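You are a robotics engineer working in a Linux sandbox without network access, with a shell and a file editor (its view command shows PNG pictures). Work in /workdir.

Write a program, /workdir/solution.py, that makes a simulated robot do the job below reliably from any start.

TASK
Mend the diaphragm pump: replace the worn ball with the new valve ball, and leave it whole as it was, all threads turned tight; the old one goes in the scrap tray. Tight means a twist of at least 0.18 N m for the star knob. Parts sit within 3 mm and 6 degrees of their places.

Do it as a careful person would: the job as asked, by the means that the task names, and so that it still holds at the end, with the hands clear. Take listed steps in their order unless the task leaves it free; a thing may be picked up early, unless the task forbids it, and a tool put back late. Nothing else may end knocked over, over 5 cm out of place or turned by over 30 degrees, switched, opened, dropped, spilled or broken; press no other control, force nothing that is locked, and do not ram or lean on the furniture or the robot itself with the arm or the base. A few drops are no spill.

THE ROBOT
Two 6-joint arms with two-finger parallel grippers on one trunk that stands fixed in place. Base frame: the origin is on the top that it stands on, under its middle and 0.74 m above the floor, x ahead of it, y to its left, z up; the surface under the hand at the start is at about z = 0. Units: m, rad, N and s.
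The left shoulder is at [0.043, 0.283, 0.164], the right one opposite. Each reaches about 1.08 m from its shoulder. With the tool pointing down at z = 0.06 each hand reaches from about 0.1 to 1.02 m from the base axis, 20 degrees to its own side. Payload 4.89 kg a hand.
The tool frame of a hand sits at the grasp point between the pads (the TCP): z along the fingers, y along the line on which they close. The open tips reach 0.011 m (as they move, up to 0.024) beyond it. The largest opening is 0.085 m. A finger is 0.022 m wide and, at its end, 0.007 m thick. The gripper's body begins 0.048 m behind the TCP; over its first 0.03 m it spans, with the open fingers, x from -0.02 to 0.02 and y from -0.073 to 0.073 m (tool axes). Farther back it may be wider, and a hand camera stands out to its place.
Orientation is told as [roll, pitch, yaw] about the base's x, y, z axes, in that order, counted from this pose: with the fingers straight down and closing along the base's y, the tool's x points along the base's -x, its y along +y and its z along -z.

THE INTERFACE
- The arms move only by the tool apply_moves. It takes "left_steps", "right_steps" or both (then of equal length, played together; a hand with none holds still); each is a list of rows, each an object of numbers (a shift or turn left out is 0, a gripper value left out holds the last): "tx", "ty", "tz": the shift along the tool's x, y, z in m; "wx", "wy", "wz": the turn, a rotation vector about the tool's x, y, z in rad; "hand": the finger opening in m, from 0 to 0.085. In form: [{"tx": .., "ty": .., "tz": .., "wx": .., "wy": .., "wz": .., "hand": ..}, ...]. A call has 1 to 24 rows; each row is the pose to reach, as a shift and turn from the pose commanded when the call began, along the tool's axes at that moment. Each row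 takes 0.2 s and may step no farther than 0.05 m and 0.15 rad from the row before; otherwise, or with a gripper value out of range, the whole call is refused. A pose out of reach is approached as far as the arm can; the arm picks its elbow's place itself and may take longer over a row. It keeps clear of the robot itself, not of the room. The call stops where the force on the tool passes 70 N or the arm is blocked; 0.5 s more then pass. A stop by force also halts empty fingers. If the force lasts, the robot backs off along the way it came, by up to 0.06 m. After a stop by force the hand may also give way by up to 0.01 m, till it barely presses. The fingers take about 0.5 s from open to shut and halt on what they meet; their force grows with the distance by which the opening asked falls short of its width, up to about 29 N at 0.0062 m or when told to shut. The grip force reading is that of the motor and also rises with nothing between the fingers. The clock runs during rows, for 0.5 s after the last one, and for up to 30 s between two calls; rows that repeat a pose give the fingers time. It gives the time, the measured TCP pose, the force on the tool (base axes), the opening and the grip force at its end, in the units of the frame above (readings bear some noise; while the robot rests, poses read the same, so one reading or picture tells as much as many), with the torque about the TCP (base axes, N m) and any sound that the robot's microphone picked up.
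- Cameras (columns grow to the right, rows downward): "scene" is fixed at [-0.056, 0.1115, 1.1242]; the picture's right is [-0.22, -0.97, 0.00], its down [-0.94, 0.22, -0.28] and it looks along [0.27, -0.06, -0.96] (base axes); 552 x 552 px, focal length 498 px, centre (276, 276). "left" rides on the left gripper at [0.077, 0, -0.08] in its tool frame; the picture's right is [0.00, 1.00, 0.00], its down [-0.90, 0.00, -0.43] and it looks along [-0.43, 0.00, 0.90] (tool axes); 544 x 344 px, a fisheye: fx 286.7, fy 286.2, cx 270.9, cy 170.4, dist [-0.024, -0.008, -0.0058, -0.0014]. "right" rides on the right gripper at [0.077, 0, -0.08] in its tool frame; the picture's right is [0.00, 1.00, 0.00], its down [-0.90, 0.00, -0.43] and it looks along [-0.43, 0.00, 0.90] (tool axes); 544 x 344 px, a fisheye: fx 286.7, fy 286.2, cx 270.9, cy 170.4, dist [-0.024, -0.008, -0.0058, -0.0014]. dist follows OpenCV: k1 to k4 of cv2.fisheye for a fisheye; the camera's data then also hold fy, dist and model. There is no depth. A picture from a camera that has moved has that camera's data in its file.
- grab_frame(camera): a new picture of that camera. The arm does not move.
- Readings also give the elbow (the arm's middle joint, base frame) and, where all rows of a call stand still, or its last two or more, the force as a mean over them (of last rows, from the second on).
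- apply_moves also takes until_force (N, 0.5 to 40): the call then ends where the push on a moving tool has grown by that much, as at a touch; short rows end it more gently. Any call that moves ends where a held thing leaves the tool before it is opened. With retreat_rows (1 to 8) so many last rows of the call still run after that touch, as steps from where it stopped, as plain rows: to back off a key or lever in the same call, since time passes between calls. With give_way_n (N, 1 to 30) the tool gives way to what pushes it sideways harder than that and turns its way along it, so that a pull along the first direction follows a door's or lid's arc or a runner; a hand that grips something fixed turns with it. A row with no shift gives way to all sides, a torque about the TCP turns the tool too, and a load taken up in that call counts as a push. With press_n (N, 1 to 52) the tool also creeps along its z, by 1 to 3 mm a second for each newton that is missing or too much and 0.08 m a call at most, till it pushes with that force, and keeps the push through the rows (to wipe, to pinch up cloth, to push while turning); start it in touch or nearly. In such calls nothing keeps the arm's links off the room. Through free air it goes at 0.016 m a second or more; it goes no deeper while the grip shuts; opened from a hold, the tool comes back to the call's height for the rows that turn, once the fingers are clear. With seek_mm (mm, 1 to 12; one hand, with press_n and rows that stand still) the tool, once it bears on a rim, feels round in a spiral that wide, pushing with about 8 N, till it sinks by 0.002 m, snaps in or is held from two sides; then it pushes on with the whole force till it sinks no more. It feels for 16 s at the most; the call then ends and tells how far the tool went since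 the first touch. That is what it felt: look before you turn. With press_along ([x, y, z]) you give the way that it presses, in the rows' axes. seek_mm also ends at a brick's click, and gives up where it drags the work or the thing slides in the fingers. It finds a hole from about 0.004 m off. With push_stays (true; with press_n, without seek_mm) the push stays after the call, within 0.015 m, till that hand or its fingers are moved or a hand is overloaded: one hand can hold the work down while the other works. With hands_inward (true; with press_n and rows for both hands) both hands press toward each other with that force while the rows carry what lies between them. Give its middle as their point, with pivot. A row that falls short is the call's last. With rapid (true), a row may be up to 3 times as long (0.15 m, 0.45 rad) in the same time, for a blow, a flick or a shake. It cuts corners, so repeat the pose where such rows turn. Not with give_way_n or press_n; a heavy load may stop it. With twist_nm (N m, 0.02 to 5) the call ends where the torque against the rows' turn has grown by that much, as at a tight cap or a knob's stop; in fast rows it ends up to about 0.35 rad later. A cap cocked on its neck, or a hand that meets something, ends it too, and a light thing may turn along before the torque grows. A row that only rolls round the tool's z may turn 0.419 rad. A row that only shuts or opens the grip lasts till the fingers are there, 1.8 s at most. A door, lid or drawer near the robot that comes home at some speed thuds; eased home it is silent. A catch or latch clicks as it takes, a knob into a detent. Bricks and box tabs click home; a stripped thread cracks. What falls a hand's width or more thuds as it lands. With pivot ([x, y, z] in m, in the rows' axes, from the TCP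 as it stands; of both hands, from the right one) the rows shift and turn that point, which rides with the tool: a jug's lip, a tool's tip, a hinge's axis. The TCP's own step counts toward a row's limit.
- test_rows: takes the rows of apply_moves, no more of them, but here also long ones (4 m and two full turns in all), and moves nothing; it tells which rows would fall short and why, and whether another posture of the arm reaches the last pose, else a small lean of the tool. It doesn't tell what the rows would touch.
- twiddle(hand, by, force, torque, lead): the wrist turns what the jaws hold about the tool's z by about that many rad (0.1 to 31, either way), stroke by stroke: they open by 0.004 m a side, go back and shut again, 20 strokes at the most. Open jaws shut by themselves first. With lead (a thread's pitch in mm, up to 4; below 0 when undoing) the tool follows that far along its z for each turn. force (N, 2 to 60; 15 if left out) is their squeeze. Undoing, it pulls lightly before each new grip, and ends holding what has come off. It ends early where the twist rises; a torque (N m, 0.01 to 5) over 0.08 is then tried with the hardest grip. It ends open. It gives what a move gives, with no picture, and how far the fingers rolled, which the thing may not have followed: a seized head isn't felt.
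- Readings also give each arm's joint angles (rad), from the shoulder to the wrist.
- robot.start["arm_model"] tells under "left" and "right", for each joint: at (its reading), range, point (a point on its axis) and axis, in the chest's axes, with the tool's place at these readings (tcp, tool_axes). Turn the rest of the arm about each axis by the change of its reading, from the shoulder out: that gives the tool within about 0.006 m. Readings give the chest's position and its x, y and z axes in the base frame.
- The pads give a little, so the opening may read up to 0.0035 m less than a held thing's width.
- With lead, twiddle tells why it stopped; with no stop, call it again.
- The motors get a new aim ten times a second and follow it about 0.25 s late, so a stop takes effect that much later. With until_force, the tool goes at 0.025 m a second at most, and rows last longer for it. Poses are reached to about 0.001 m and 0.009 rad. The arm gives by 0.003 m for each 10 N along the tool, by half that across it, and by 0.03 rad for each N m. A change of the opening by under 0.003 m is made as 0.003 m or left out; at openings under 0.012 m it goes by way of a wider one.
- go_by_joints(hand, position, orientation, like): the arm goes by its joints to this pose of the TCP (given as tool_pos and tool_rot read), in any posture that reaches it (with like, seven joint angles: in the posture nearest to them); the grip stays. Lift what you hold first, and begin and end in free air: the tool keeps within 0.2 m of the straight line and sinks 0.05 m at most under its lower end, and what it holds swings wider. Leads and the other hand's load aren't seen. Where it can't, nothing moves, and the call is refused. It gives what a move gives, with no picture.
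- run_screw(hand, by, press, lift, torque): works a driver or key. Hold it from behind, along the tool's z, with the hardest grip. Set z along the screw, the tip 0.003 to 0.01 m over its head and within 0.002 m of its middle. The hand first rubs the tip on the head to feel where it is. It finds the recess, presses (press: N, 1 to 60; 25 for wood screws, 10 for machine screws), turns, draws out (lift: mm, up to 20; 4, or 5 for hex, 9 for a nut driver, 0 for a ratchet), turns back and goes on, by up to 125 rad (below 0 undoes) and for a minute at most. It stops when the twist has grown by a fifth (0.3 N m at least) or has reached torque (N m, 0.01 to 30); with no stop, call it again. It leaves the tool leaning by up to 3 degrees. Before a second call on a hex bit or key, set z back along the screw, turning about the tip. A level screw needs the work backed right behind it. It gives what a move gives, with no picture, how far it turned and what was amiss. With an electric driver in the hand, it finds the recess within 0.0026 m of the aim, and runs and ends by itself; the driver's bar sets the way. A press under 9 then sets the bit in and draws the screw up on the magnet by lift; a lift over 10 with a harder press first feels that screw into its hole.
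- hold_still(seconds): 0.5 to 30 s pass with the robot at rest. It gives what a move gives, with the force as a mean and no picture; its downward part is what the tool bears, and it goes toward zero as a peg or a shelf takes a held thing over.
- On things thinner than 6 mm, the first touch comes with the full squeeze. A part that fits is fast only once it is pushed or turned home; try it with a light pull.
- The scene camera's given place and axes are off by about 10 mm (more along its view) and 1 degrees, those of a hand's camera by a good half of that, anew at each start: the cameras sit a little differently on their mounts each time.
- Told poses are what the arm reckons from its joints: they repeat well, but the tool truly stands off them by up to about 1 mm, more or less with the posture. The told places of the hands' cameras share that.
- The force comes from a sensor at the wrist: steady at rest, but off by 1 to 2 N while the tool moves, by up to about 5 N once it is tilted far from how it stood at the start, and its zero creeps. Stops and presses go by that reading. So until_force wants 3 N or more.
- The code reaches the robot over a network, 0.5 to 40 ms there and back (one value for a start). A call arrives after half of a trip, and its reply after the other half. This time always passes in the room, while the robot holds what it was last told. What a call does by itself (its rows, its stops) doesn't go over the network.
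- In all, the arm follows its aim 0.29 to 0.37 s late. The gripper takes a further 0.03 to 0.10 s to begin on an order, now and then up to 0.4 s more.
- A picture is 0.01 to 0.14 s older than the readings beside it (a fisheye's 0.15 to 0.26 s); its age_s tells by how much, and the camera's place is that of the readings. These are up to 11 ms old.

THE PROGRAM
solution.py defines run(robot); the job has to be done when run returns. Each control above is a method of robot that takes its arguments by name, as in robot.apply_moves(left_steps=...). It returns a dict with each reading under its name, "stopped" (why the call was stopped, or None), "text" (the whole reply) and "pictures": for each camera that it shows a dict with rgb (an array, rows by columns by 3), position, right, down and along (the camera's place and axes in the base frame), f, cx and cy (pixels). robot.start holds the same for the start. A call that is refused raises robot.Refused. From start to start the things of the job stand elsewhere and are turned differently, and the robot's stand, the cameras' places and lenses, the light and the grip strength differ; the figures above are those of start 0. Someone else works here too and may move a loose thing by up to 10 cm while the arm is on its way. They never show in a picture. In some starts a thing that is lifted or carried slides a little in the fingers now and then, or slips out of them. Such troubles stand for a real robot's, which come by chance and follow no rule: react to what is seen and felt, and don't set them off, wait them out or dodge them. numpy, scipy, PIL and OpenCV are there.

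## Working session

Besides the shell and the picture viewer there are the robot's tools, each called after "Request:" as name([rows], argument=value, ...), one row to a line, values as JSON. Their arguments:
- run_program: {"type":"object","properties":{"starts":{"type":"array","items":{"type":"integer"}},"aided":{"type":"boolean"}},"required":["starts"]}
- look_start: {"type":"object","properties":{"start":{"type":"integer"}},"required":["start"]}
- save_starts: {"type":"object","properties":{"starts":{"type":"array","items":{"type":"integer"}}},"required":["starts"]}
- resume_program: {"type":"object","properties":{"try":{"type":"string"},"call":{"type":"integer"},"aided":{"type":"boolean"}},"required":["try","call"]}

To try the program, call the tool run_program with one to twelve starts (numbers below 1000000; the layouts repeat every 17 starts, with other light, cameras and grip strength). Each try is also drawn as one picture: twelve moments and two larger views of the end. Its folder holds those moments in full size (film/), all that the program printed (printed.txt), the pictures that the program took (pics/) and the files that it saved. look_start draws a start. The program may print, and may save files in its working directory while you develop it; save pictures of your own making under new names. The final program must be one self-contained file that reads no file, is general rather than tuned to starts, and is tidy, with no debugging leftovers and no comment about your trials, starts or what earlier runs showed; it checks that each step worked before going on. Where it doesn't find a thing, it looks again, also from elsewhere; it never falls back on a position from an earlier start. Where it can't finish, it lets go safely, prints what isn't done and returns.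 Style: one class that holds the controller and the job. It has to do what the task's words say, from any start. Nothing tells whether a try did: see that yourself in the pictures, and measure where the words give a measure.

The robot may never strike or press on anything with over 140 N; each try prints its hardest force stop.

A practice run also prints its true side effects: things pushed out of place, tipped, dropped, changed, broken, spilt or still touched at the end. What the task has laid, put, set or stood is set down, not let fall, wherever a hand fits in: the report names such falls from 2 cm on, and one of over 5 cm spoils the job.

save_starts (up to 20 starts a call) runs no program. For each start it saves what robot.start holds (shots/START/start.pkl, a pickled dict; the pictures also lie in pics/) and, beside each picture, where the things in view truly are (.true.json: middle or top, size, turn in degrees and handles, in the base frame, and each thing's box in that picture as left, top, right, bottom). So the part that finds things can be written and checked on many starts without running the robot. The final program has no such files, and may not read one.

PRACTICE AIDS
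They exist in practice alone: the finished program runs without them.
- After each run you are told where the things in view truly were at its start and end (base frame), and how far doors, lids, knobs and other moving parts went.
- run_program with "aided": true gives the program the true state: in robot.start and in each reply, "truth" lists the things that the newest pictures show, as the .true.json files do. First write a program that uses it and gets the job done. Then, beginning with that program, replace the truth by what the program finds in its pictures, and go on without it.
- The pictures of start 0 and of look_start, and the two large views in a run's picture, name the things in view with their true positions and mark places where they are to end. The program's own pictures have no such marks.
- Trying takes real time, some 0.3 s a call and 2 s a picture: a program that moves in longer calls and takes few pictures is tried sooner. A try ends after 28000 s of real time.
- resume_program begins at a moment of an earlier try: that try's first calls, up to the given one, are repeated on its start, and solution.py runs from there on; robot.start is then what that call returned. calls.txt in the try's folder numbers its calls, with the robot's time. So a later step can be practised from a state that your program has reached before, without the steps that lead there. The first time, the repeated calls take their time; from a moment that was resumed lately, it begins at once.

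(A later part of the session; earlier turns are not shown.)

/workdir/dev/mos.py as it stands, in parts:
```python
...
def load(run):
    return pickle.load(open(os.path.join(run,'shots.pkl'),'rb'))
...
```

View /workdir/v/a.png

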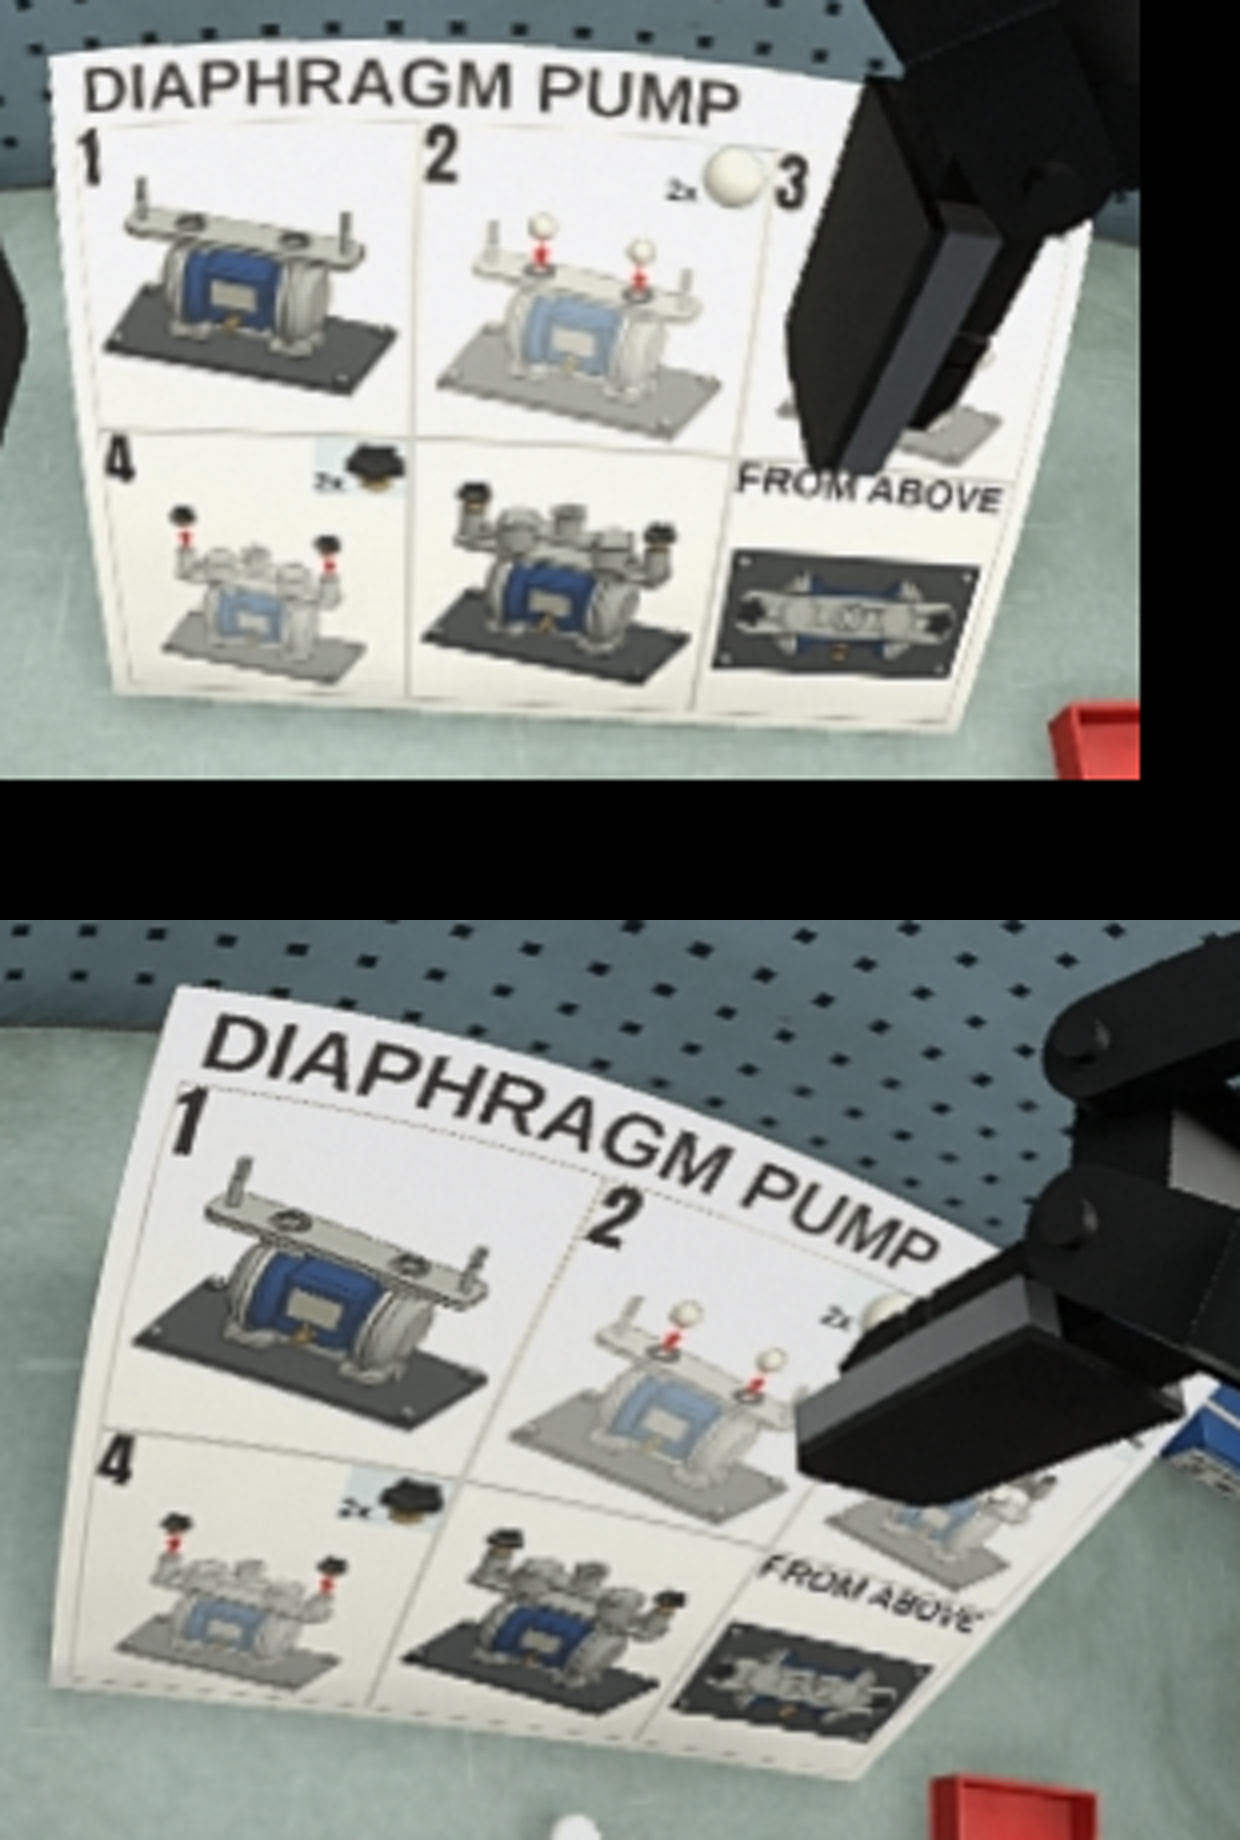

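```bash
cd /workdir && cat dev/e7.py; cut -c1-230 runs/009_start0/printed.txt | head -90
```

```text
def run(robot):
    b=B(robot); h='left'
    S=np.array([0.165,0.148,0]); R=Ryaw(-np.pi/2)
    b.move(h,S+[0,0,0.25],R,hand=0.046); turn(b,h,-np.pi/2-2*np.pi*0.3); b.move(h,S+[0,0,0.185])
    a=2*np.pi*0.9
    for k in range(8):
        b.call('apply_moves',left_steps=[{'hand':0.0}])
        o=spin(b,h,-a,0.0015); brief(o,h,'stroke')
        p,Q=b.pose(h)
        if k>=4:
            o=b.move(h,p+[0,0,0.004],Q,step=0.001,until_force=5); show(b.shot(h,'pull'),'star knob',S)
            if not o['stopped']: break
            b.move(h,p,Q)
        b.call('apply_moves',left_steps=[{'hand':0.046}]); spin(b,h,a)
    R=b.pose(h)[1]; R=Ryaw(1.9)
    b.move(h,S+[0,0,0.203],R)
    for d in (0.004,0.003,0.002,0.001,0.0):
        b.move(h,S+[d,0,0.2],R); b.move(h,S+[d,0,0.2],R)
        b.move(h,S+[d,0,0.185],R,step=0.001,until_force=3)
        o=b.call('apply_moves',left_steps=[{}]*6,press_n=5); brief(o,h,'pressed %g'%d)
        show(b.shot(h,'d'),'star knob',S)
    for d in (0.002,0.0):
        b.move(h,S+[d,0,0.2],R)
        b.move(h,S+[d,0,0.185],R,step=0.001,until_force=3)
        for k in range(2):
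            o=spin(b,h,2.6,press_n=4); brief(o,h,'turned %g'%d)
            show(b.shot(h,'d'),'star knob',S)
        p,Q=b.pose(h)
        o=b.move(h,p+[0,0,0.006],Q,step=0.001,until_force=5); show(b.shot(h,'pull'),'star knob',S)
        if o['stopped']: break
        b.move(h,p+[0,0,0.012],Q); spin(b,h,-5.2)
    b.move(h,p,Q)
    for i in range(4):
        o=b.call('twiddle',hand=h,by=31.0,force=20,lead=1.5,torque=0.3); brief(o,h,'tw'); show(b.shot(h,'tw'),'star knob',S)
        if o['stopped']: break
move left [0.165 0.148 0.25 ] err [-0.7  0.2  0.5] [ 0.29 -0.12 -0.18] stop None F [0.7, 0.2, 0.2] w 0.0464 q [0.73, -0.576, 0.0, 2.218, 1.641, 1.576, -0.843] t 3.3
move left [0.1643 0.1482 0.2505] err [-0.1 -0.1 -0.5] [-0.16  0.05  0.32] stop None F [0.3, -0.3, -0.3] w 0.0464 q [0.723, -0.581, 0.0, 2.222, 1.642, 1.567, -2.728] t 7.0
move left [0.165 0.148 0.185] err [ 0.5 -0.4  0.7] [0.03 0.11 0.  ] stop None F [0.5, -0.1, 0.3] w 0.0464 q [0.721, -0.543, 0.0, 2.372, 1.829, 1.567, -2.728] t 8.1
stroke [0.1654, 0.1473, 0.1872] [0.0, 0.003, 2.201] F [0.4, -4.3, -1.5] T [0.12, 0.01, -0.03] w 0.0344 None [('clock', 13.3)]
stroke [0.1652, 0.1476, 0.1883] [0.0, 0.002, 2.197] F [0.5, 0.4, -0.2] T [0.0, -0.01, -0.03] w 0.0344 None [('clock', 23.1)]
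stroke [0.1654, 0.1475, 0.1894] [0.0, 0.002, 2.198] F [0.7, 0.5, -0.5] T [0.0, 0.05, -0.02] w 0.0344 None [('clock', 33.0)]
stroke [0.1653, 0.1477, 0.1909] [0.0, 0.001, 2.201] F [0.3, 0.6, -0.1] T [0.01, -0.04, -0.05] w 0.0344 None [('clock', 42.1)]
stroke [0.1652, 0.1477, 0.1921] [0.0, 0.002, 2.201] F [1.1, 0.2, 0.1] T [0.04, 0.06, -0.04] w 0.0344 None [('clock', 51.9)]
move left [0.1652 0.1477 0.1961] err [ 0.  0. -4.] [-0.07  0.09 -0.11] stop stopped in row 4 (left hand): the force on the tool changed by as much as was asked; the commanded pose now lies on the row's line, as far along as the to
    T star knob [0.165, 0.149, 0.174] yaw 89.0 tilt 0 [0.163, 0.185]
move left [0.1652 0.1477 0.1921] err [0. 0. 0.] [-0.07  0.09 -0.  ] stop None F [0.1, 0.1, 0.1] w 0.0344 q [0.724, -0.55, 0.0, 2.358, 1.808, 1.569, 2.923] t 54.2
stroke [0.165, 0.1479, 0.1936] [0.001, 0.0, 2.206] F [-0.1, 0.2, -0.3] T [-0.02, -0.03, -0.02] w 0.0344 None [('clock', 64.2)]
move left [0.165  0.1479 0.1976] err [ 0.  0. -4.] [-0.03  0.05 -0.11] stop stopped in row 4 (left hand): the force on the tool changed by as much as was asked; the commanded pose now lies on the row's line, as far along as the to
    T star knob [0.165, 0.149, 0.175] yaw 54.0 tilt 0 [0.164, 0.186]
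move left [0.165  0.1479 0.1936] err [0. 0. 0.] [-0.03  0.05 -0.11] stop None F [0.0, 0.3, -0.4] w 0.0344 q [0.724, -0.552, 0.0, 2.354, 1.805, 1.569, 2.929] t 66.4
stroke [0.1654, 0.1479, 0.1948] [0.0, 0.005, 2.204] F [-0.1, 0.0, 0.0] T [-0.02, -0.01, 0.0] w 0.0344 None [('clock', 76.2)]
move left [0.1654 0.1479 0.1988] err [-0.2 -0.1 -0.1] [0. 0. 0.] stop None F [0.1, 0.0, -0.9] w 0.0344 q [0.723, -0.559, 0.0, 2.346, 1.792, 1.569, 2.927] t 77.9
    T star knob [0.166, 0.149, 0.18] yaw 17.0 tilt 0 [0.169, 0.191]
move left [0.165 0.148 0.203] err [ 0.4 -0.5  0.4] [-0.18  0.18  0.34] stop None F [0.0, -0.1, -1.2] w 0.0344 q [0.721, -0.559, 0.0, 2.332, 1.773, 1.566, 2.627] t 79.3
move left [0.169 0.148 0.2  ] err [-0.1  0.6 -0.1] [ 0.27  0.09 -0.17] stop None F [-0.1, -0.1, -0.2] w 0.0344 q [0.716, -0.548, 0.0, 2.337, 1.784, 1.574, 2.613] t 80.1
move left [0.169 0.148 0.2  ] err [-0.2  0.6 -0.1] [ 0.27  0.09 -0.17] stop None F [0.0, 0.0, -0.1] w 0.0344 q [0.716, -0.548, 0.0, 2.337, 1.784, 1.574, 2.613] t 81.0
move left [0.169 0.148 0.185] err [ 0.4 -0.2  9.3] [-0.31 -0.35 -0.17] stop stopped in row 8 (left hand): the force on the tool changed by as much as was asked; the commanded pose now lies on the row's line, as far along as the to
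pressed 0.004 [0.1694, 0.1478, 0.1943] [-0.003, 0.005, 1.897] F [-0.4, 0.4, 3.2] T [0.0, 0.04, 0.01] w 0.0344 None [('clock', 85.1)]
    T star knob [0.17, 0.148, 0.176] yaw 0.0 tilt 0 [0.165, 0.187]
move left [0.168 0.148 0.2  ] err [-0.5  0.4 -1.5] [-0.2   0.23  0.34] stop None F [0.1, -0.1, -1.1] w 0.0344 q [0.714, -0.553, 0.0, 2.342, 1.789, 1.566, 2.62] t 86.1
move left [0.168 0.148 0.2  ] err [ 0.4 -0.2  0.4] [ 0.27  0.09 -0.17] stop None F [-0.3, 0.0, -1.2] w 0.0344 q [0.719, -0.546, 0.0, 2.334, 1.782, 1.574, 2.616] t 87.0
move left [0.168 0.148 0.185] err [0.1 0.1 9.3] [ 0.24 -0.34 -0.17] stop stopped in row 8 (left hand): the force on the tool changed by as much as was asked; the commanded pose now lies on the row's line, as far along as the tool 
pressed 0.003 [0.1682, 0.148, 0.1943] [-0.007, -0.002, 1.897] F [-0.6, 0.5, 3.3] T [-0.01, 0.01, 0.0] w 0.0344 None [('clock', 91.0)]
    T star knob [0.169, 0.149, 0.176] yaw 0.0 tilt 0 [0.165, 0.187]
move left [0.167 0.148 0.2  ] err [ 0.4  0.1 -1.9] [-0.2   0.23 -0.17] stop None F [-0.4, -0.2, -0.6] w 0.0344 q [0.714, -0.553, 0.0, 2.342, 1.787, 1.566, 2.611] t 92.0
move left [0.167 0.148 0.2  ] err [-0.8  0.4  0.9] [ 0.07 -0.22  0.23] stop None F [0.3, -0.3, -0.8] w 0.0344 q [0.724, -0.555, 0.0, 2.337, 1.784, 1.574, 2.628] t 92.8
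move left [0.167 0.148 0.185] err [-1.6 -0.9 10.5] [-0.04  0.47  0.12] stop stopped in row 7 (left hand): the force on the tool changed by as much as was asked; the commanded pose now lies on the row's line, as far along as the to
pressed 0.002 [0.1652, 0.1472, 0.1942] [0.007, 0.0, 1.902] F [-5.5, -1.4, 5.8] T [-0.15, 0.24, 0.01] w 0.0344 None [('clock', 96.7)]
    T star knob [0.166, 0.148, 0.176] yaw 0.0 tilt 0 [0.165, 0.187]
move left [0.166 0.148 0.2  ] err [ 1.5  0.5 -1.9] [ 0.18 -0.18  0.23] stop None F [0.1, -0.1, -0.5] w 0.0344 q [0.721, -0.552, 0.0, 2.344, 1.792, 1.574, 2.623] t 97.6
move left [0.166 0.148 0.2  ] err [ 0.3 -0.1  0.3] [ 0.22 -0.29 -0.29] stop None F [0.1, -0.3, -0.7] w 0.0344 q [0.728, -0.552, 0.0, 2.337, 1.787, 1.576, 2.623] t 98.7
move left [0.166 0.148 0.185] err [-0.4 -0.8 11.1] [ 0.    0.   -0.23] stop stopped in row 7 (left hand): the force on the tool changed by as much as was asked; the commanded pose now lies on the row's line, as far along as the to
pressed 0.001 [0.1655, 0.1472, 0.194] [0.005, 0.002, 1.897] F [-5.5, -1.9, 5.9] T [0.0, 0.17, 0.03] w 0.0344 None [('clock', 102.4)]
    T star knob [0.166, 0.148, 0.176] yaw -1.0 tilt 0 [0.165, 0.187]
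move left [0.165 0.148 0.2  ] err [ 0.6  1.3 -2.2] [ 0.13 -0.38  0.23] stop None F [-0.2, 0.1, -1.1] w 0.0344 q [0.726, -0.557, 0.0, 2.347, 1.792, 1.578, 2.63] t 103.3
move left [0.165 0.148 0.2  ] err [ 0.3 -0.6  0.9] [-0.16  0.13 -0.17] stop None F [-0.1, 0.0, -0.4] w 0.0344 q [0.721, -0.555, 0.0, 2.337, 1.782, 1.567, 2.618] t 104.2
move left [0.165 0.148 0.185] err [ 0.3 -0.8  9.1] [-0.18  0.18 -0.23] stop stopped in row 8 (left hand): the force on the tool changed by as much as was asked; the commanded pose now lies on the row's line, as far along as the to
pressed 0 [0.1653, 0.1473, 0.1941] [0.004, 0.003, 1.896] F [-2.1, -3.0, 5.2] T [0.02, 0.03, 0.03] w 0.0344 None [('clock', 108.2)]
    T star knob [0.166, 0.148, 0.176] yaw -1.0 tilt 0 [0.164, 0.187]
move left [0.167 0.148 0.2  ] err [-0.5  1.2 -1.9] [ 0.2  -0.05  0.23] stop None F [0.0, 0.0, -0.5] w 0.0344 q [0.721, -0.553, 0.0, 2.344, 1.789, 1.573, 2.625] t 109.1
move left [0.167 0.148 0.185] err [-2.  -1.  10.2] [-0.48  0.69 -0.06] stop stopped in row 6 (left hand): the force on the tool changed by as much as was asked; the commanded pose now lies on the row's line, as far along as the to
turned 0.002 [0.1645, 0.1487, 0.1938] [0.0, 0.012, -0.698] F [2.6, 7.8, 3.2] T [0.42, -0.16, 0.04] w 0.0344 None [('clock', 112.9)]
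    T star knob [0.164, 0.148, 0.175] yaw -150.0 tilt 0 [0.164, 0.186]
turned 0.002 [0.166, 0.1477, 0.1929] [-0.003, -0.004, 2.986] F [8.6, 5.5, 2.1] T [0.09, -0.28, 0.02] w 0.0344 None [('clock', 115.1)]
    T star knob [0.165, 0.149, 0.174] yaw 61.0 tilt 0 [0.163, 0.185]
move left [0.166  0.1477 0.1989] err [ 0.  0. -6.] [-0.05  0.07 -0.29] stop stopped in row 4 (left hand): the force on the tool changed by as much as was asked; the commanded pose now lies on the row's line, as far along as the to
    T star knob [0.165, 0.149, 0.174] yaw 61.0 tilt 0 [0.163, 0.185]
move left [0.166  0.1477 0.1929] err [0. 0. 0.] [ 0.07  0.05 -0.29] stop None F [8.0, 1.6, -0.2] w 0.0344 q [0.723, -0.545, 0.0, 2.353, 1.801, 1.571, -2.58] t 117.4
tw [0.1651, 0.1481, 0.1891] [0.006, -0.012, 2.986] F [-0.2, 0.0, 0.3] T [0.0, -0.04, 0.01] w 0.0509 None [('clock', 183.7), ('fingers rolled', 15.708), ('strokes', 6)]
    T star knob [0.165, 0.147, 0.171] yaw -120.0 tilt 0 [0.16, 0.182]
tw [0.1648, 0.1477, 0.1853] [-0.012, -0.003, -2.014] F [0.1, 0.5, 0.2] T [-0.09, 0.01, 0.02] w 0.0509 the twist at the wrist rose to the torque asked for [('clock', 258.0), ('fingers rolled', 14.923), ('strokes', 7)]
    T star knob [0.165, 0.149, 0.167] yaw 91.0 tilt 0 [0.156, 0.178]
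```

```bash
cd /workdir && cat dev/e8.py | head -50; cut -c1-330 runs/010_start2/printed.txt | head -20
```

```text
def run(robot):
    b=B(robot); h='left'
    S=np.array([0.165,0.148,0]); R=Ryaw(-np.pi/2)
    b.move(h,S+[0,0,0.25],R,hand=0.046); b.move(h,S+[0,0,0.185])
    def tq():
        o=b.call('hold_still',seconds=0.5); return round(yawof(b,h),3),o['left_ft_torque'][2],o['left_force'],o['left_gripper_width']
    print(tq()); b.call('apply_moves',left_steps=[{'hand':0.0}]); print('grip',tq())
    for k in range(10):
        spin(b,h,-0.02 if k<4 else -0.1); print('undo',tq())
    spin(b,h,-0.5,0.0015); print(tq())
    for k in range(30):
        spin(b,h,0.1 if k<8 else 0.04); t=tq(); print('do',t)
        if abs(t[1])>0.45: break
    b.call('apply_moves',left_steps=[{'hand':0.046}]); print('open',tq()); show(b.shot(h),'star knob',S)
    b.call('apply_moves',left_steps=[{'hand':0.0}]); print('grip',tq())
    for k in range(8):
        spin(b,h,-0.02 if k<4 else -0.1); print('undo',tq())
    spin(b,h,-0.8,0.0015); print(tq())
    o=spin(b,h,2.3,0.0015,step=0.1,twist_nm=0.25); brief(o,h,'twist'); print(tq())
    b.call('apply_moves',left_steps=[{'hand':0.046}]); print('open',tq()); show(b.shot(h),'star knob',S)
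    o=b.call('twiddle',hand=h,by=3.0,force=20,lead=1.5,torque=0.3); brief(o,h,'tw'); show(b.shot(h,'tw'),'star knob',S)
move left [0.165 0.148 0.25 ] err [-0.6  0.4  0.5] [ 0.29 -0.29  0.1 ] stop None F [0.0, 0.3, -0.1] w 0.0464 q [0.733, -0.578, 0.0, 2.218, 1.642, 1.578, -0.836] t 3.3
move left [0.165 0.148 0.185] err [ 0.5 -0.6 -0.6] [-0.29  0.29  0.12] stop None F [-0.5, -0.2, 0.5] w 0.0464 q [0.726, -0.539, 0.0, 2.374, 1.834, 1.571, -0.841] t 4.4
(np.float64(-1.567), 0.01, [-0.1, 0.2, 0.5], 0.0464)
grip (np.float64(-1.567), 0.18, [0.6, -1.3, 0.7], 0.0344)
undo (np.float64(-1.548), -0.11, [-0.9, -0.2, 0.1], 0.0344)
undo (np.float64(-1.531), -0.17, [-1.6, 0.5, 1.0], 0.0344)
undo (np.float64(-1.511), 0.05, [0.5, 0.4, 0.7], 0.0344)
undo (np.float64(-1.489), 0.18, [1.0, 0.1, 0.5], 0.0344)
undo (np.float64(-1.389), 0.02, [1.8, -0.5, 0.6], 0.0344)
undo (np.float64(-1.29), 0.01, [0.5, -0.8, 0.4], 0.0344)
undo (np.float64(-1.19), 0.0, [0.8, -0.4, 0.2], 0.0344)
undo (np.float64(-1.091), 0.01, [1.2, -0.5, 0.4], 0.0344)
undo (np.float64(-0.991), 0.0, [1.0, -0.2, 0.5], 0.0344)
undo (np.float64(-0.89), -0.02, [0.7, -0.5, 0.5], 0.0344)
(np.float64(-0.391), -0.02, [0.5, -0.9, 0.5], 0.0344)
do (np.float64(-0.492), 0.01, [-1.3, 0.8, 2.4], 0.0344)
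do (np.float64(-0.59), 0.02, [-1.6, 1.4, 1.9], 0.0344)
do (np.float64(-0.688), 0.03, [-1.2, 0.8, 0.1], 0.0344)
do (np.float64(-0.789), 0.03, [-0.6, 0.3, 0.1], 0.0344)
do (np.float64(-0.888), 0.04, [-0.8, 0.8, 0.4], 0.0344)
```

```bash
cd /workdir && df -h . | tail -1; du -sh runs; python3 - <<'E'
import pickle
for s in (1,3):
    S=pickle.load(open(f'runs/011_start{s}/shots.pkl','rb'))
    for t in S[0]['truth']+S[7]['truth']: print(t)
    print()
E
cat runs/011_start1/pics/$(ls runs/011_start1/pics | sed -n 7p); ls runs/011_start1/pics; cut -c1-250 runs/007_start0/printed.txt | grep -v '    T' | head -50
```

```text
/dev/vda        252G  1.7G   80G   3% /
270M	runs
{'name': 'valve ball', 'centre': [0.255, 0.09, 0.013], 'size': [0.025, 0.025, 0.025], 'yaw': -129.0, 'tilt': 0, 'foot_top_z': [0.0, 0.025]}
{'name': 'outlet manifold', 'centre': [0.165, 0.05, 0.149], 'size': [0.22, 0.042, 0.054], 'yaw': -90.0, 'tilt': 0, 'foot_top_z': [0.122, 0.176]}
{'name': 'star knob', 'centre': [0.165, 0.147, 0.167], 'size': [0.033, 0.035, 0.022], 'yaw': -90.0, 'tilt': 0, 'foot_top_z': [0.156, 0.178]}
{'name': 'star knob', 'centre': [0.165, -0.049, 0.167], 'size': [0.033, 0.035, 0.022], 'yaw': -90.0, 'tilt': 0, 'foot_top_z': [0.156, 0.178]}
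{'name': 'scrap tray', 'top': [0.26, -0.21, 0.004], 'size': [0.12, 0.08], 'yaw': -90.0}
{'name': 'leaflet', 'centre': [0.402, 0.121, 0.133], 'size': [0.42, 0.193, 0.265], 'yaw': -92.0, 'tilt': 0, 'foot_top_z': [0.0, 0.265]}
{'name': 'valve ball', 'centre': [0.255, 0.09, 0.013], 'size': [0.025, 0.025, 0.025], 'yaw': -129.0, 'tilt': 0, 'foot_top_z': [0.0, 0.025]}
{'name': 'outlet manifold', 'centre': [0.165, 0.05, 0.149], 'size': [0.22, 0.042, 0.054], 'yaw': -90.0, 'tilt': 0, 'foot_top_z': [0.122, 0.176]}
{'name': 'star knob', 'centre': [0.165, 0.147, 0.167], 'size': [0.033, 0.035, 0.022], 'yaw': -90.0, 'tilt': 0, 'foot_top_z': [0.156, 0.178]}
{'name': 'star knob', 'centre': [0.165, -0.049, 0.167], 'size': [0.033, 0.035, 0.022], 'yaw': -90.0, 'tilt': 0, 'foot_top_z': [0.156, 0.178]}
{'name': 'scrap tray', 'top': [0.26, -0.21, 0.004], 'size': [0.12, 0.08], 'yaw': -90.0}
{'name': 'scrap tray', 'centre': [0.26, -0.21, 0.014], 'size': [0.13, 0.09, 0.028], 'yaw': -90.0, 'tilt': 0, 'foot_top_z': [0.0, 0.028]}
{'name': 'ball rest', 'centre': [0.14, -0.205, 0.006], 'size': [0.15, 0.044, 0.012], 'yaw': -90.0, 'tilt': 0, 'foot_top_z': [0.0, 0.012]}

{'name': 'valve ball', 'centre': [0.277, -0.048, 0.013], 'size': [0.025, 0.025, 0.025], 'yaw': 137.0, 'tilt': 0, 'foot_top_z': [0.0, 0.025]}
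{'name': 'outlet manifold', 'centre': [0.135, -0.05, 0.149], 'size': [0.22, 0.042, 0.054], 'yaw': 90.0, 'tilt': 0, 'foot_top_z': [0.122, 0.176]}
{'name': 'star knob', 'centre': [0.135, -0.147, 0.167], 'size': [0.033, 0.035, 0.022], 'yaw': 90.0, 'tilt': 0, 'foot_top_z': [0.156, 0.178]}
{'name': 'star knob', 'centre': [0.135, 0.049, 0.167], 'size': [0.033, 0.035, 0.022], 'yaw': 90.0, 'tilt': 0, 'foot_top_z': [0.156, 0.178]}
{'name': 'scrap tray', 'top': [0.04, 0.21, 0.004], 'size': [0.12, 0.08], 'yaw': 90.0}
{'name': 'ball rest', 'centre': [0.16, 0.205, 0.006], 'size': [0.15, 0.044, 0.012], 'yaw': 90.0, 'tilt': 0, 'foot_top_z': [0.0, 0.012]}
{'name': 'scrap tray', 'centre': [0.04, 0.21, 0.014], 'size': [0.13, 0.09, 0.028], 'yaw': 90.0, 'tilt': 0, 'foot_top_z': [0.0, 0.028]}
{'name': 'valve ball', 'centre': [0.277, -0.048, 0.013], 'size': [0.025, 0.025, 0.025], 'yaw': 137.0, 'tilt': 0, 'foot_top_z': [0.0, 0.025]}
{'name': 'outlet manifold', 'centre': [0.135, -0.05, 0.149], 'size': [0.22, 0.042, 0.054], 'yaw': 90.0, 'tilt': 0, 'foot_top_z': [0.122, 0.176]}
{'name': 'star knob', 'centre': [0.135, -0.147, 0.167], 'size': [0.033, 0.035, 0.022], 'yaw': 90.0, 'tilt': 0, 'foot_top_z': [0.156, 0.178]}
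{'name': 'star knob', 'centre': [0.135, 0.049, 0.167], 'size': [0.033, 0.035, 0.022], 'yaw': 90.0, 'tilt': 0, 'foot_top_z': [0.156, 0.178]}
{'name': 'scrap tray', 'top': [0.04, 0.21, 0.004], 'size': [0.12, 0.08], 'yaw': 90.0}

{"position": [0.0925, 0.1812, 0.5003], "right": [-0.0021, 1.0, 0.0003], "down": [0.9032, 0.0019, 0.4293], "along": [0.4293, 0.0012, -0.9032], "f": 286.7, "cx": 270.9, "cy": 170.4, "fy": 286.2, "dist": [-0.024, -0.008, -0.0058, -0.0014], "model": "fisheye", "age_s": 0.214}000_left.json
000_left.png
000_right.json
000_right.png
000_scene.json
000_scene.png
005_left.json
005_left.png
007_left.json
007_left.png
010_left.json
010_left.png
012_left.json
012_left.png
015_left.json
015_left.png
017_left.json
017_left.png
023_right.json
023_right.png
025_right.json
025_right.png
028_right.json
028_right.png
030_right.json
030_right.png
033_right.json
033_right.png
035_right.json
035_right.png
move left [0.3  0.26 0.3 ] err [ 0.6 -0.1 -1.7] [-0.4   0.06 -0.13] stop None F [0.1, 0.2, 0.3] w 0.0557 q [0.098, -0.588, 0.0, 2.1, 1.51, 1.564, -1.475] t 436.9
move right [0.165 0.    0.21 ] err [-0.2  0.3 -0.5] [-0.29  0.11  0.3 ] stop None F [0.0, -0.6, 0.1] w 0.0448 q [1.012, -0.131, 0.0, 2.049, 1.913, 1.573, -0.562] t 438.9
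move right [0.165 0.    0.152] err [ 0.1 -0.3  0.3] [ 0.29 -0.   -0.22] stop None F [0.3, -0.2, 0.4] w 0.0448 q [1.009, -0.072, 0.0, 2.161, 2.093, 1.567, -0.559] t 440.1
grip right 0.0 -> 0.0248 29.0 F [0.0, -0.1, 0.6] T [0.03, -0.03, 0.03] None
move right [0.165 0.    0.21 ] err [0.3 0.4 0.2] [ 0.    0.   -0.22] stop None F [0.5, -0.6, -0.5] w 0.0248 q [1.011, -0.134, 0.0, 2.051, 1.918, 1.571, -0.555] t 442.5
move right [ 0.26 -0.21  0.21] err [-0.1 -0.2  0. ] [ 0.   -0.17  0.07] stop None F [0.1, 0.0, 0.6] w 0.0248 q [0.33, -0.571, 0.0, 2.321, 1.756, 1.571, -1.243] t 444.4
move right [ 0.26  -0.21   0.045] err [-0.5  0.3  0.3] [ 0.   -0.29  0.3 ] stop None F [-0.1, -0.1, 0.1] w 0.0248 q [0.332, -0.264, 0.0, 2.656, 2.398, 1.573, -1.243] t 446.1
move right [ 0.26 -0.21  0.03] err [0.5 0.2 6.1] [-0.11 -0.11 -0.27] stop stopped in row 9 (right hand): the force on the tool changed by as much as was asked; the commanded pose now lies on the row's line, as far along as the tool got F [0.2, -0.3, 
grip right 0.04 -> 0.0403 0.1 F [0.0, -0.5, 0.5] T [0.09, -0.01, 0.01] None
move right [ 0.26 -0.21  0.15] err [-0.7  0.3 -0.1] [ 0.23 -0.34  0.24] stop None F [0.2, -0.4, -0.2] w 0.0403 q [0.332, -0.517, 0.0, 2.459, 1.948, 1.571, -1.244] t 450.8
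move right [ 0.06 -0.14  0.2 ] err [0.2 0.1 0. ] [-0.4  -0.11 -0.22] stop None F [0.2, -0.3, 0.2] w 0.0403 q [1.077, -0.592, 0.0, 2.353, 1.756, 1.576, -0.49] t 452.8
move right [ 0.023 -0.101  0.1  ] err [-0.2  0.7  0.6] [-0.    0.29  0.13] stop None F [0.3, -0.5, 0.7] w 0.0403 q [1.253, -0.305, 0.0, 2.492, 2.185, 1.566, -0.319] t 454.2
move right [ 0.023 -0.101  0.028] err [-0.1 -0.2  0.7] [ 0.11  0.17 -0.1 ] stop None F [0.3, 0.1, 0.5] w 0.0403 q [1.251, -0.094, 0.0, 2.606, 2.512, 1.566, -0.318] t 455.4
grip right 0.0 -> 0.0248 28.8 F [0.4, 0.0, 0.8] T [0.05, 0.01, 0.03] None
move right [ 0.023 -0.101  0.1  ] err [ 0.1  0.4 -1. ] [ 0.   -0.17  0.3 ] stop None F [-0.1, 0.0, -1.0] w 0.0248 q [1.26, -0.3, 0.0, 2.494, 2.196, 1.574, -0.316] t 457.7
move right [ 0.06 -0.12  0.22] err [-0.1  0.1  0.2] [-0.11  0.   -0.22] stop None F [-0.3, -0.2, -0.5] w 0.0248 q [1.108, -0.538, 0.0, 2.279, 1.74, 1.573, -0.459] t 459.1
move right [0.165 0.    0.21 ] err [-0.1  0.4 -0.4] [-0.23  0.   -0.22] stop None F [0.2, -0.4, -0.3] w 0.0248 q [1.012, -0.131, 0.0, 2.049, 1.916, 1.573, -0.553] t 460.6
move right [0.165 0.    0.16 ] err [-0.5 -0.3  0.5] [ 0.29 -0.11  0.24] stop None F [-0.2, -0.5, 0.5] w 0.0248 q [1.011, -0.084, 0.0, 2.147, 2.068, 1.569, -0.565] t 461.8
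move right [0.165 0.    0.14 ] err [ 0.5 -0.4 10.5] [0.17 0.   0.24] stop stopped in row 10 (right hand): the force on the tool changed by as much as was asked; the commanded pose now lies on the row's line, as far along as the tool got F [-0.1, -0.6
grip right 0.04 -> 0.04 0.0 F [0.1, -0.6, 0.6] T [0.11, 0.0, 0.04] None
move right [0.165 0.    0.21 ] err [-0.1  0.3  0.6] [-0.23  0.12 -0.28] stop None F [0.0, 0.0, -0.3] w 0.04 q [1.012, -0.133, 0.0, 2.047, 1.911, 1.573, -0.553] t 466.4
move right [ 0.28 -0.15  0.25] err [ 0.1  0.6 -0.8] [0.11 0.11 0.18] stop None F [0.0, 0.2, 0.3] w 0.04 q [0.492, -0.398, 0.0, 2.135, 1.735, 1.569, -1.084] t 468.2
move left [0.32 0.26 0.12] err [-0.2  0.6  0.7] [-0.29  0.17 -0.18] stop None F [0.3, 0.4, 0.5] w 0.0504 q [0.091, -0.407, 0.0, 2.489, 2.079, 1.566, -1.484] t 469.9
move left [0.32  0.26  0.056] err [ 0.   0.  -0.5] [0.29 0.   0.33] stop None F [0.3, 0.4, 0.9] w 0.0504 q [0.101, -0.237, 0.0, 2.602, 2.365, 1.576, -1.464] t 471.0
grip left 0.0 -> 0.0296 29.1 F [-0.2, 0.5, 0.8] T [-0.13, 0.03, -0.03] None
move left [0.32 0.26 0.24] err [-0.5  0.3 -0.1] [-0.23  0.   -0.01] stop None F [0.4, 0.3, -3.1] w 0.0296 q [0.094, -0.532, 0.0, 2.227, 1.695, 1.567, -1.478] t 474.0
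move left [0.165 0.05  0.24 ] err [-0.5 -0.2 -1.2] [ 0.11 -0.23 -0.07] stop None F [0.5, 1.0, -2.8] w 0.0296 q [0.942, -0.288, 0.0, 2.093, 1.805, 1.574, -0.63] t 476.1
move left [0.165 0.05  0.227] err [1.1 0.3 0.2] [ 0.    0.23 -0.01] stop None F [0.2, 0.4, -2.6] w 0.0296 q [0.934, -0.279, 0.0, 2.117, 1.834, 1.567, -0.639] t 477.0
move left [0.165 0.05  0.2  ] err [ 0.1  0.1 -0.2] [ 0.11  0.23 -0.07] stop None F [-0.3, 0.5, -2.3] w 0.0296 q [0.937, -0.257, 0.0, 2.173, 1.913, 1.569, -0.635] t 480.5
move left [0.165 0.05  0.172] err [-0.1  0.2  5.2] [-0.   -0.29 -0.13] stop stopped in row 14 (left hand): the force on the tool changed by as much as was asked; the commanded pose now lies on the row's line, as far along as the tool got F [0.1, 0.1,
grip left 0.05 -> 0.0504 0.0 F [0.1, 0.6, 0.4] T [-0.1, 0.02, 0.02] None
move left [0.165 0.05  0.25 ] err [ 0.3 -0.2  0.1] [-0.11 -0.29 -0.13] stop None F [-0.2, 0.4, 0.0] w 0.0504 q [0.941, -0.297, 0.0, 2.07, 1.777, 1.574, -0.63] t 486.2
move left [0.36 0.3  0.2 ] err [-1.8  1.8 -0.4] [0.29 0.46 0.29] stop None F [0.1, -0.1, 0.0] w 0.0504 q [-0.049, -0.447, 0.0, 2.288, 1.834, 1.576, -0.044] t 489.6
move left [0.36 0.3  0.1 ] err [ 0.  -1.4  0.5] [-0.23  0.11  0.29] stop None F [-0.1, 0.1, 0.5] w 0.0504 q [-0.045, -0.297, 0.0, 2.487, 2.189, 1.567, -0.04] t 490.8
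move left [0.36  0.3   0.029] err [ 0.6  0.5 -0.1] [ 0.23 -0.11 -0.11] stop None F [0.6, 0.7, 0.5] w 0.0504 q [-0.045, -0.087, 0.0, 2.599, 2.513, 1.574, -0.047] t 492.0
grip left 0.0 -> 0.0344 28.8 F [-0.2, 0.4, 0.5] T [-0.07, -0.04, 0.0] None
move left [0.36 0.3  0.21] err [-0.6  0.7  0. ] [-0.11 -0.11 -0.11] stop None F [0.2, 0.4, -0.7] w 0.0344 q [-0.051, -0.459, 0.0, 2.269, 1.812, 1.569, -0.052] t 495.4
move left [0.165 0.148 0.21 ] err [-1.   0.3 -0.6] [-0.11 -0.11 -0.11] stop None F [0.2, 0.4, -0.1] w 0.0344 q [0.726, -0.565, 0.0, 2.32, 1.758, 1.571, 0.724] t 497.6
```

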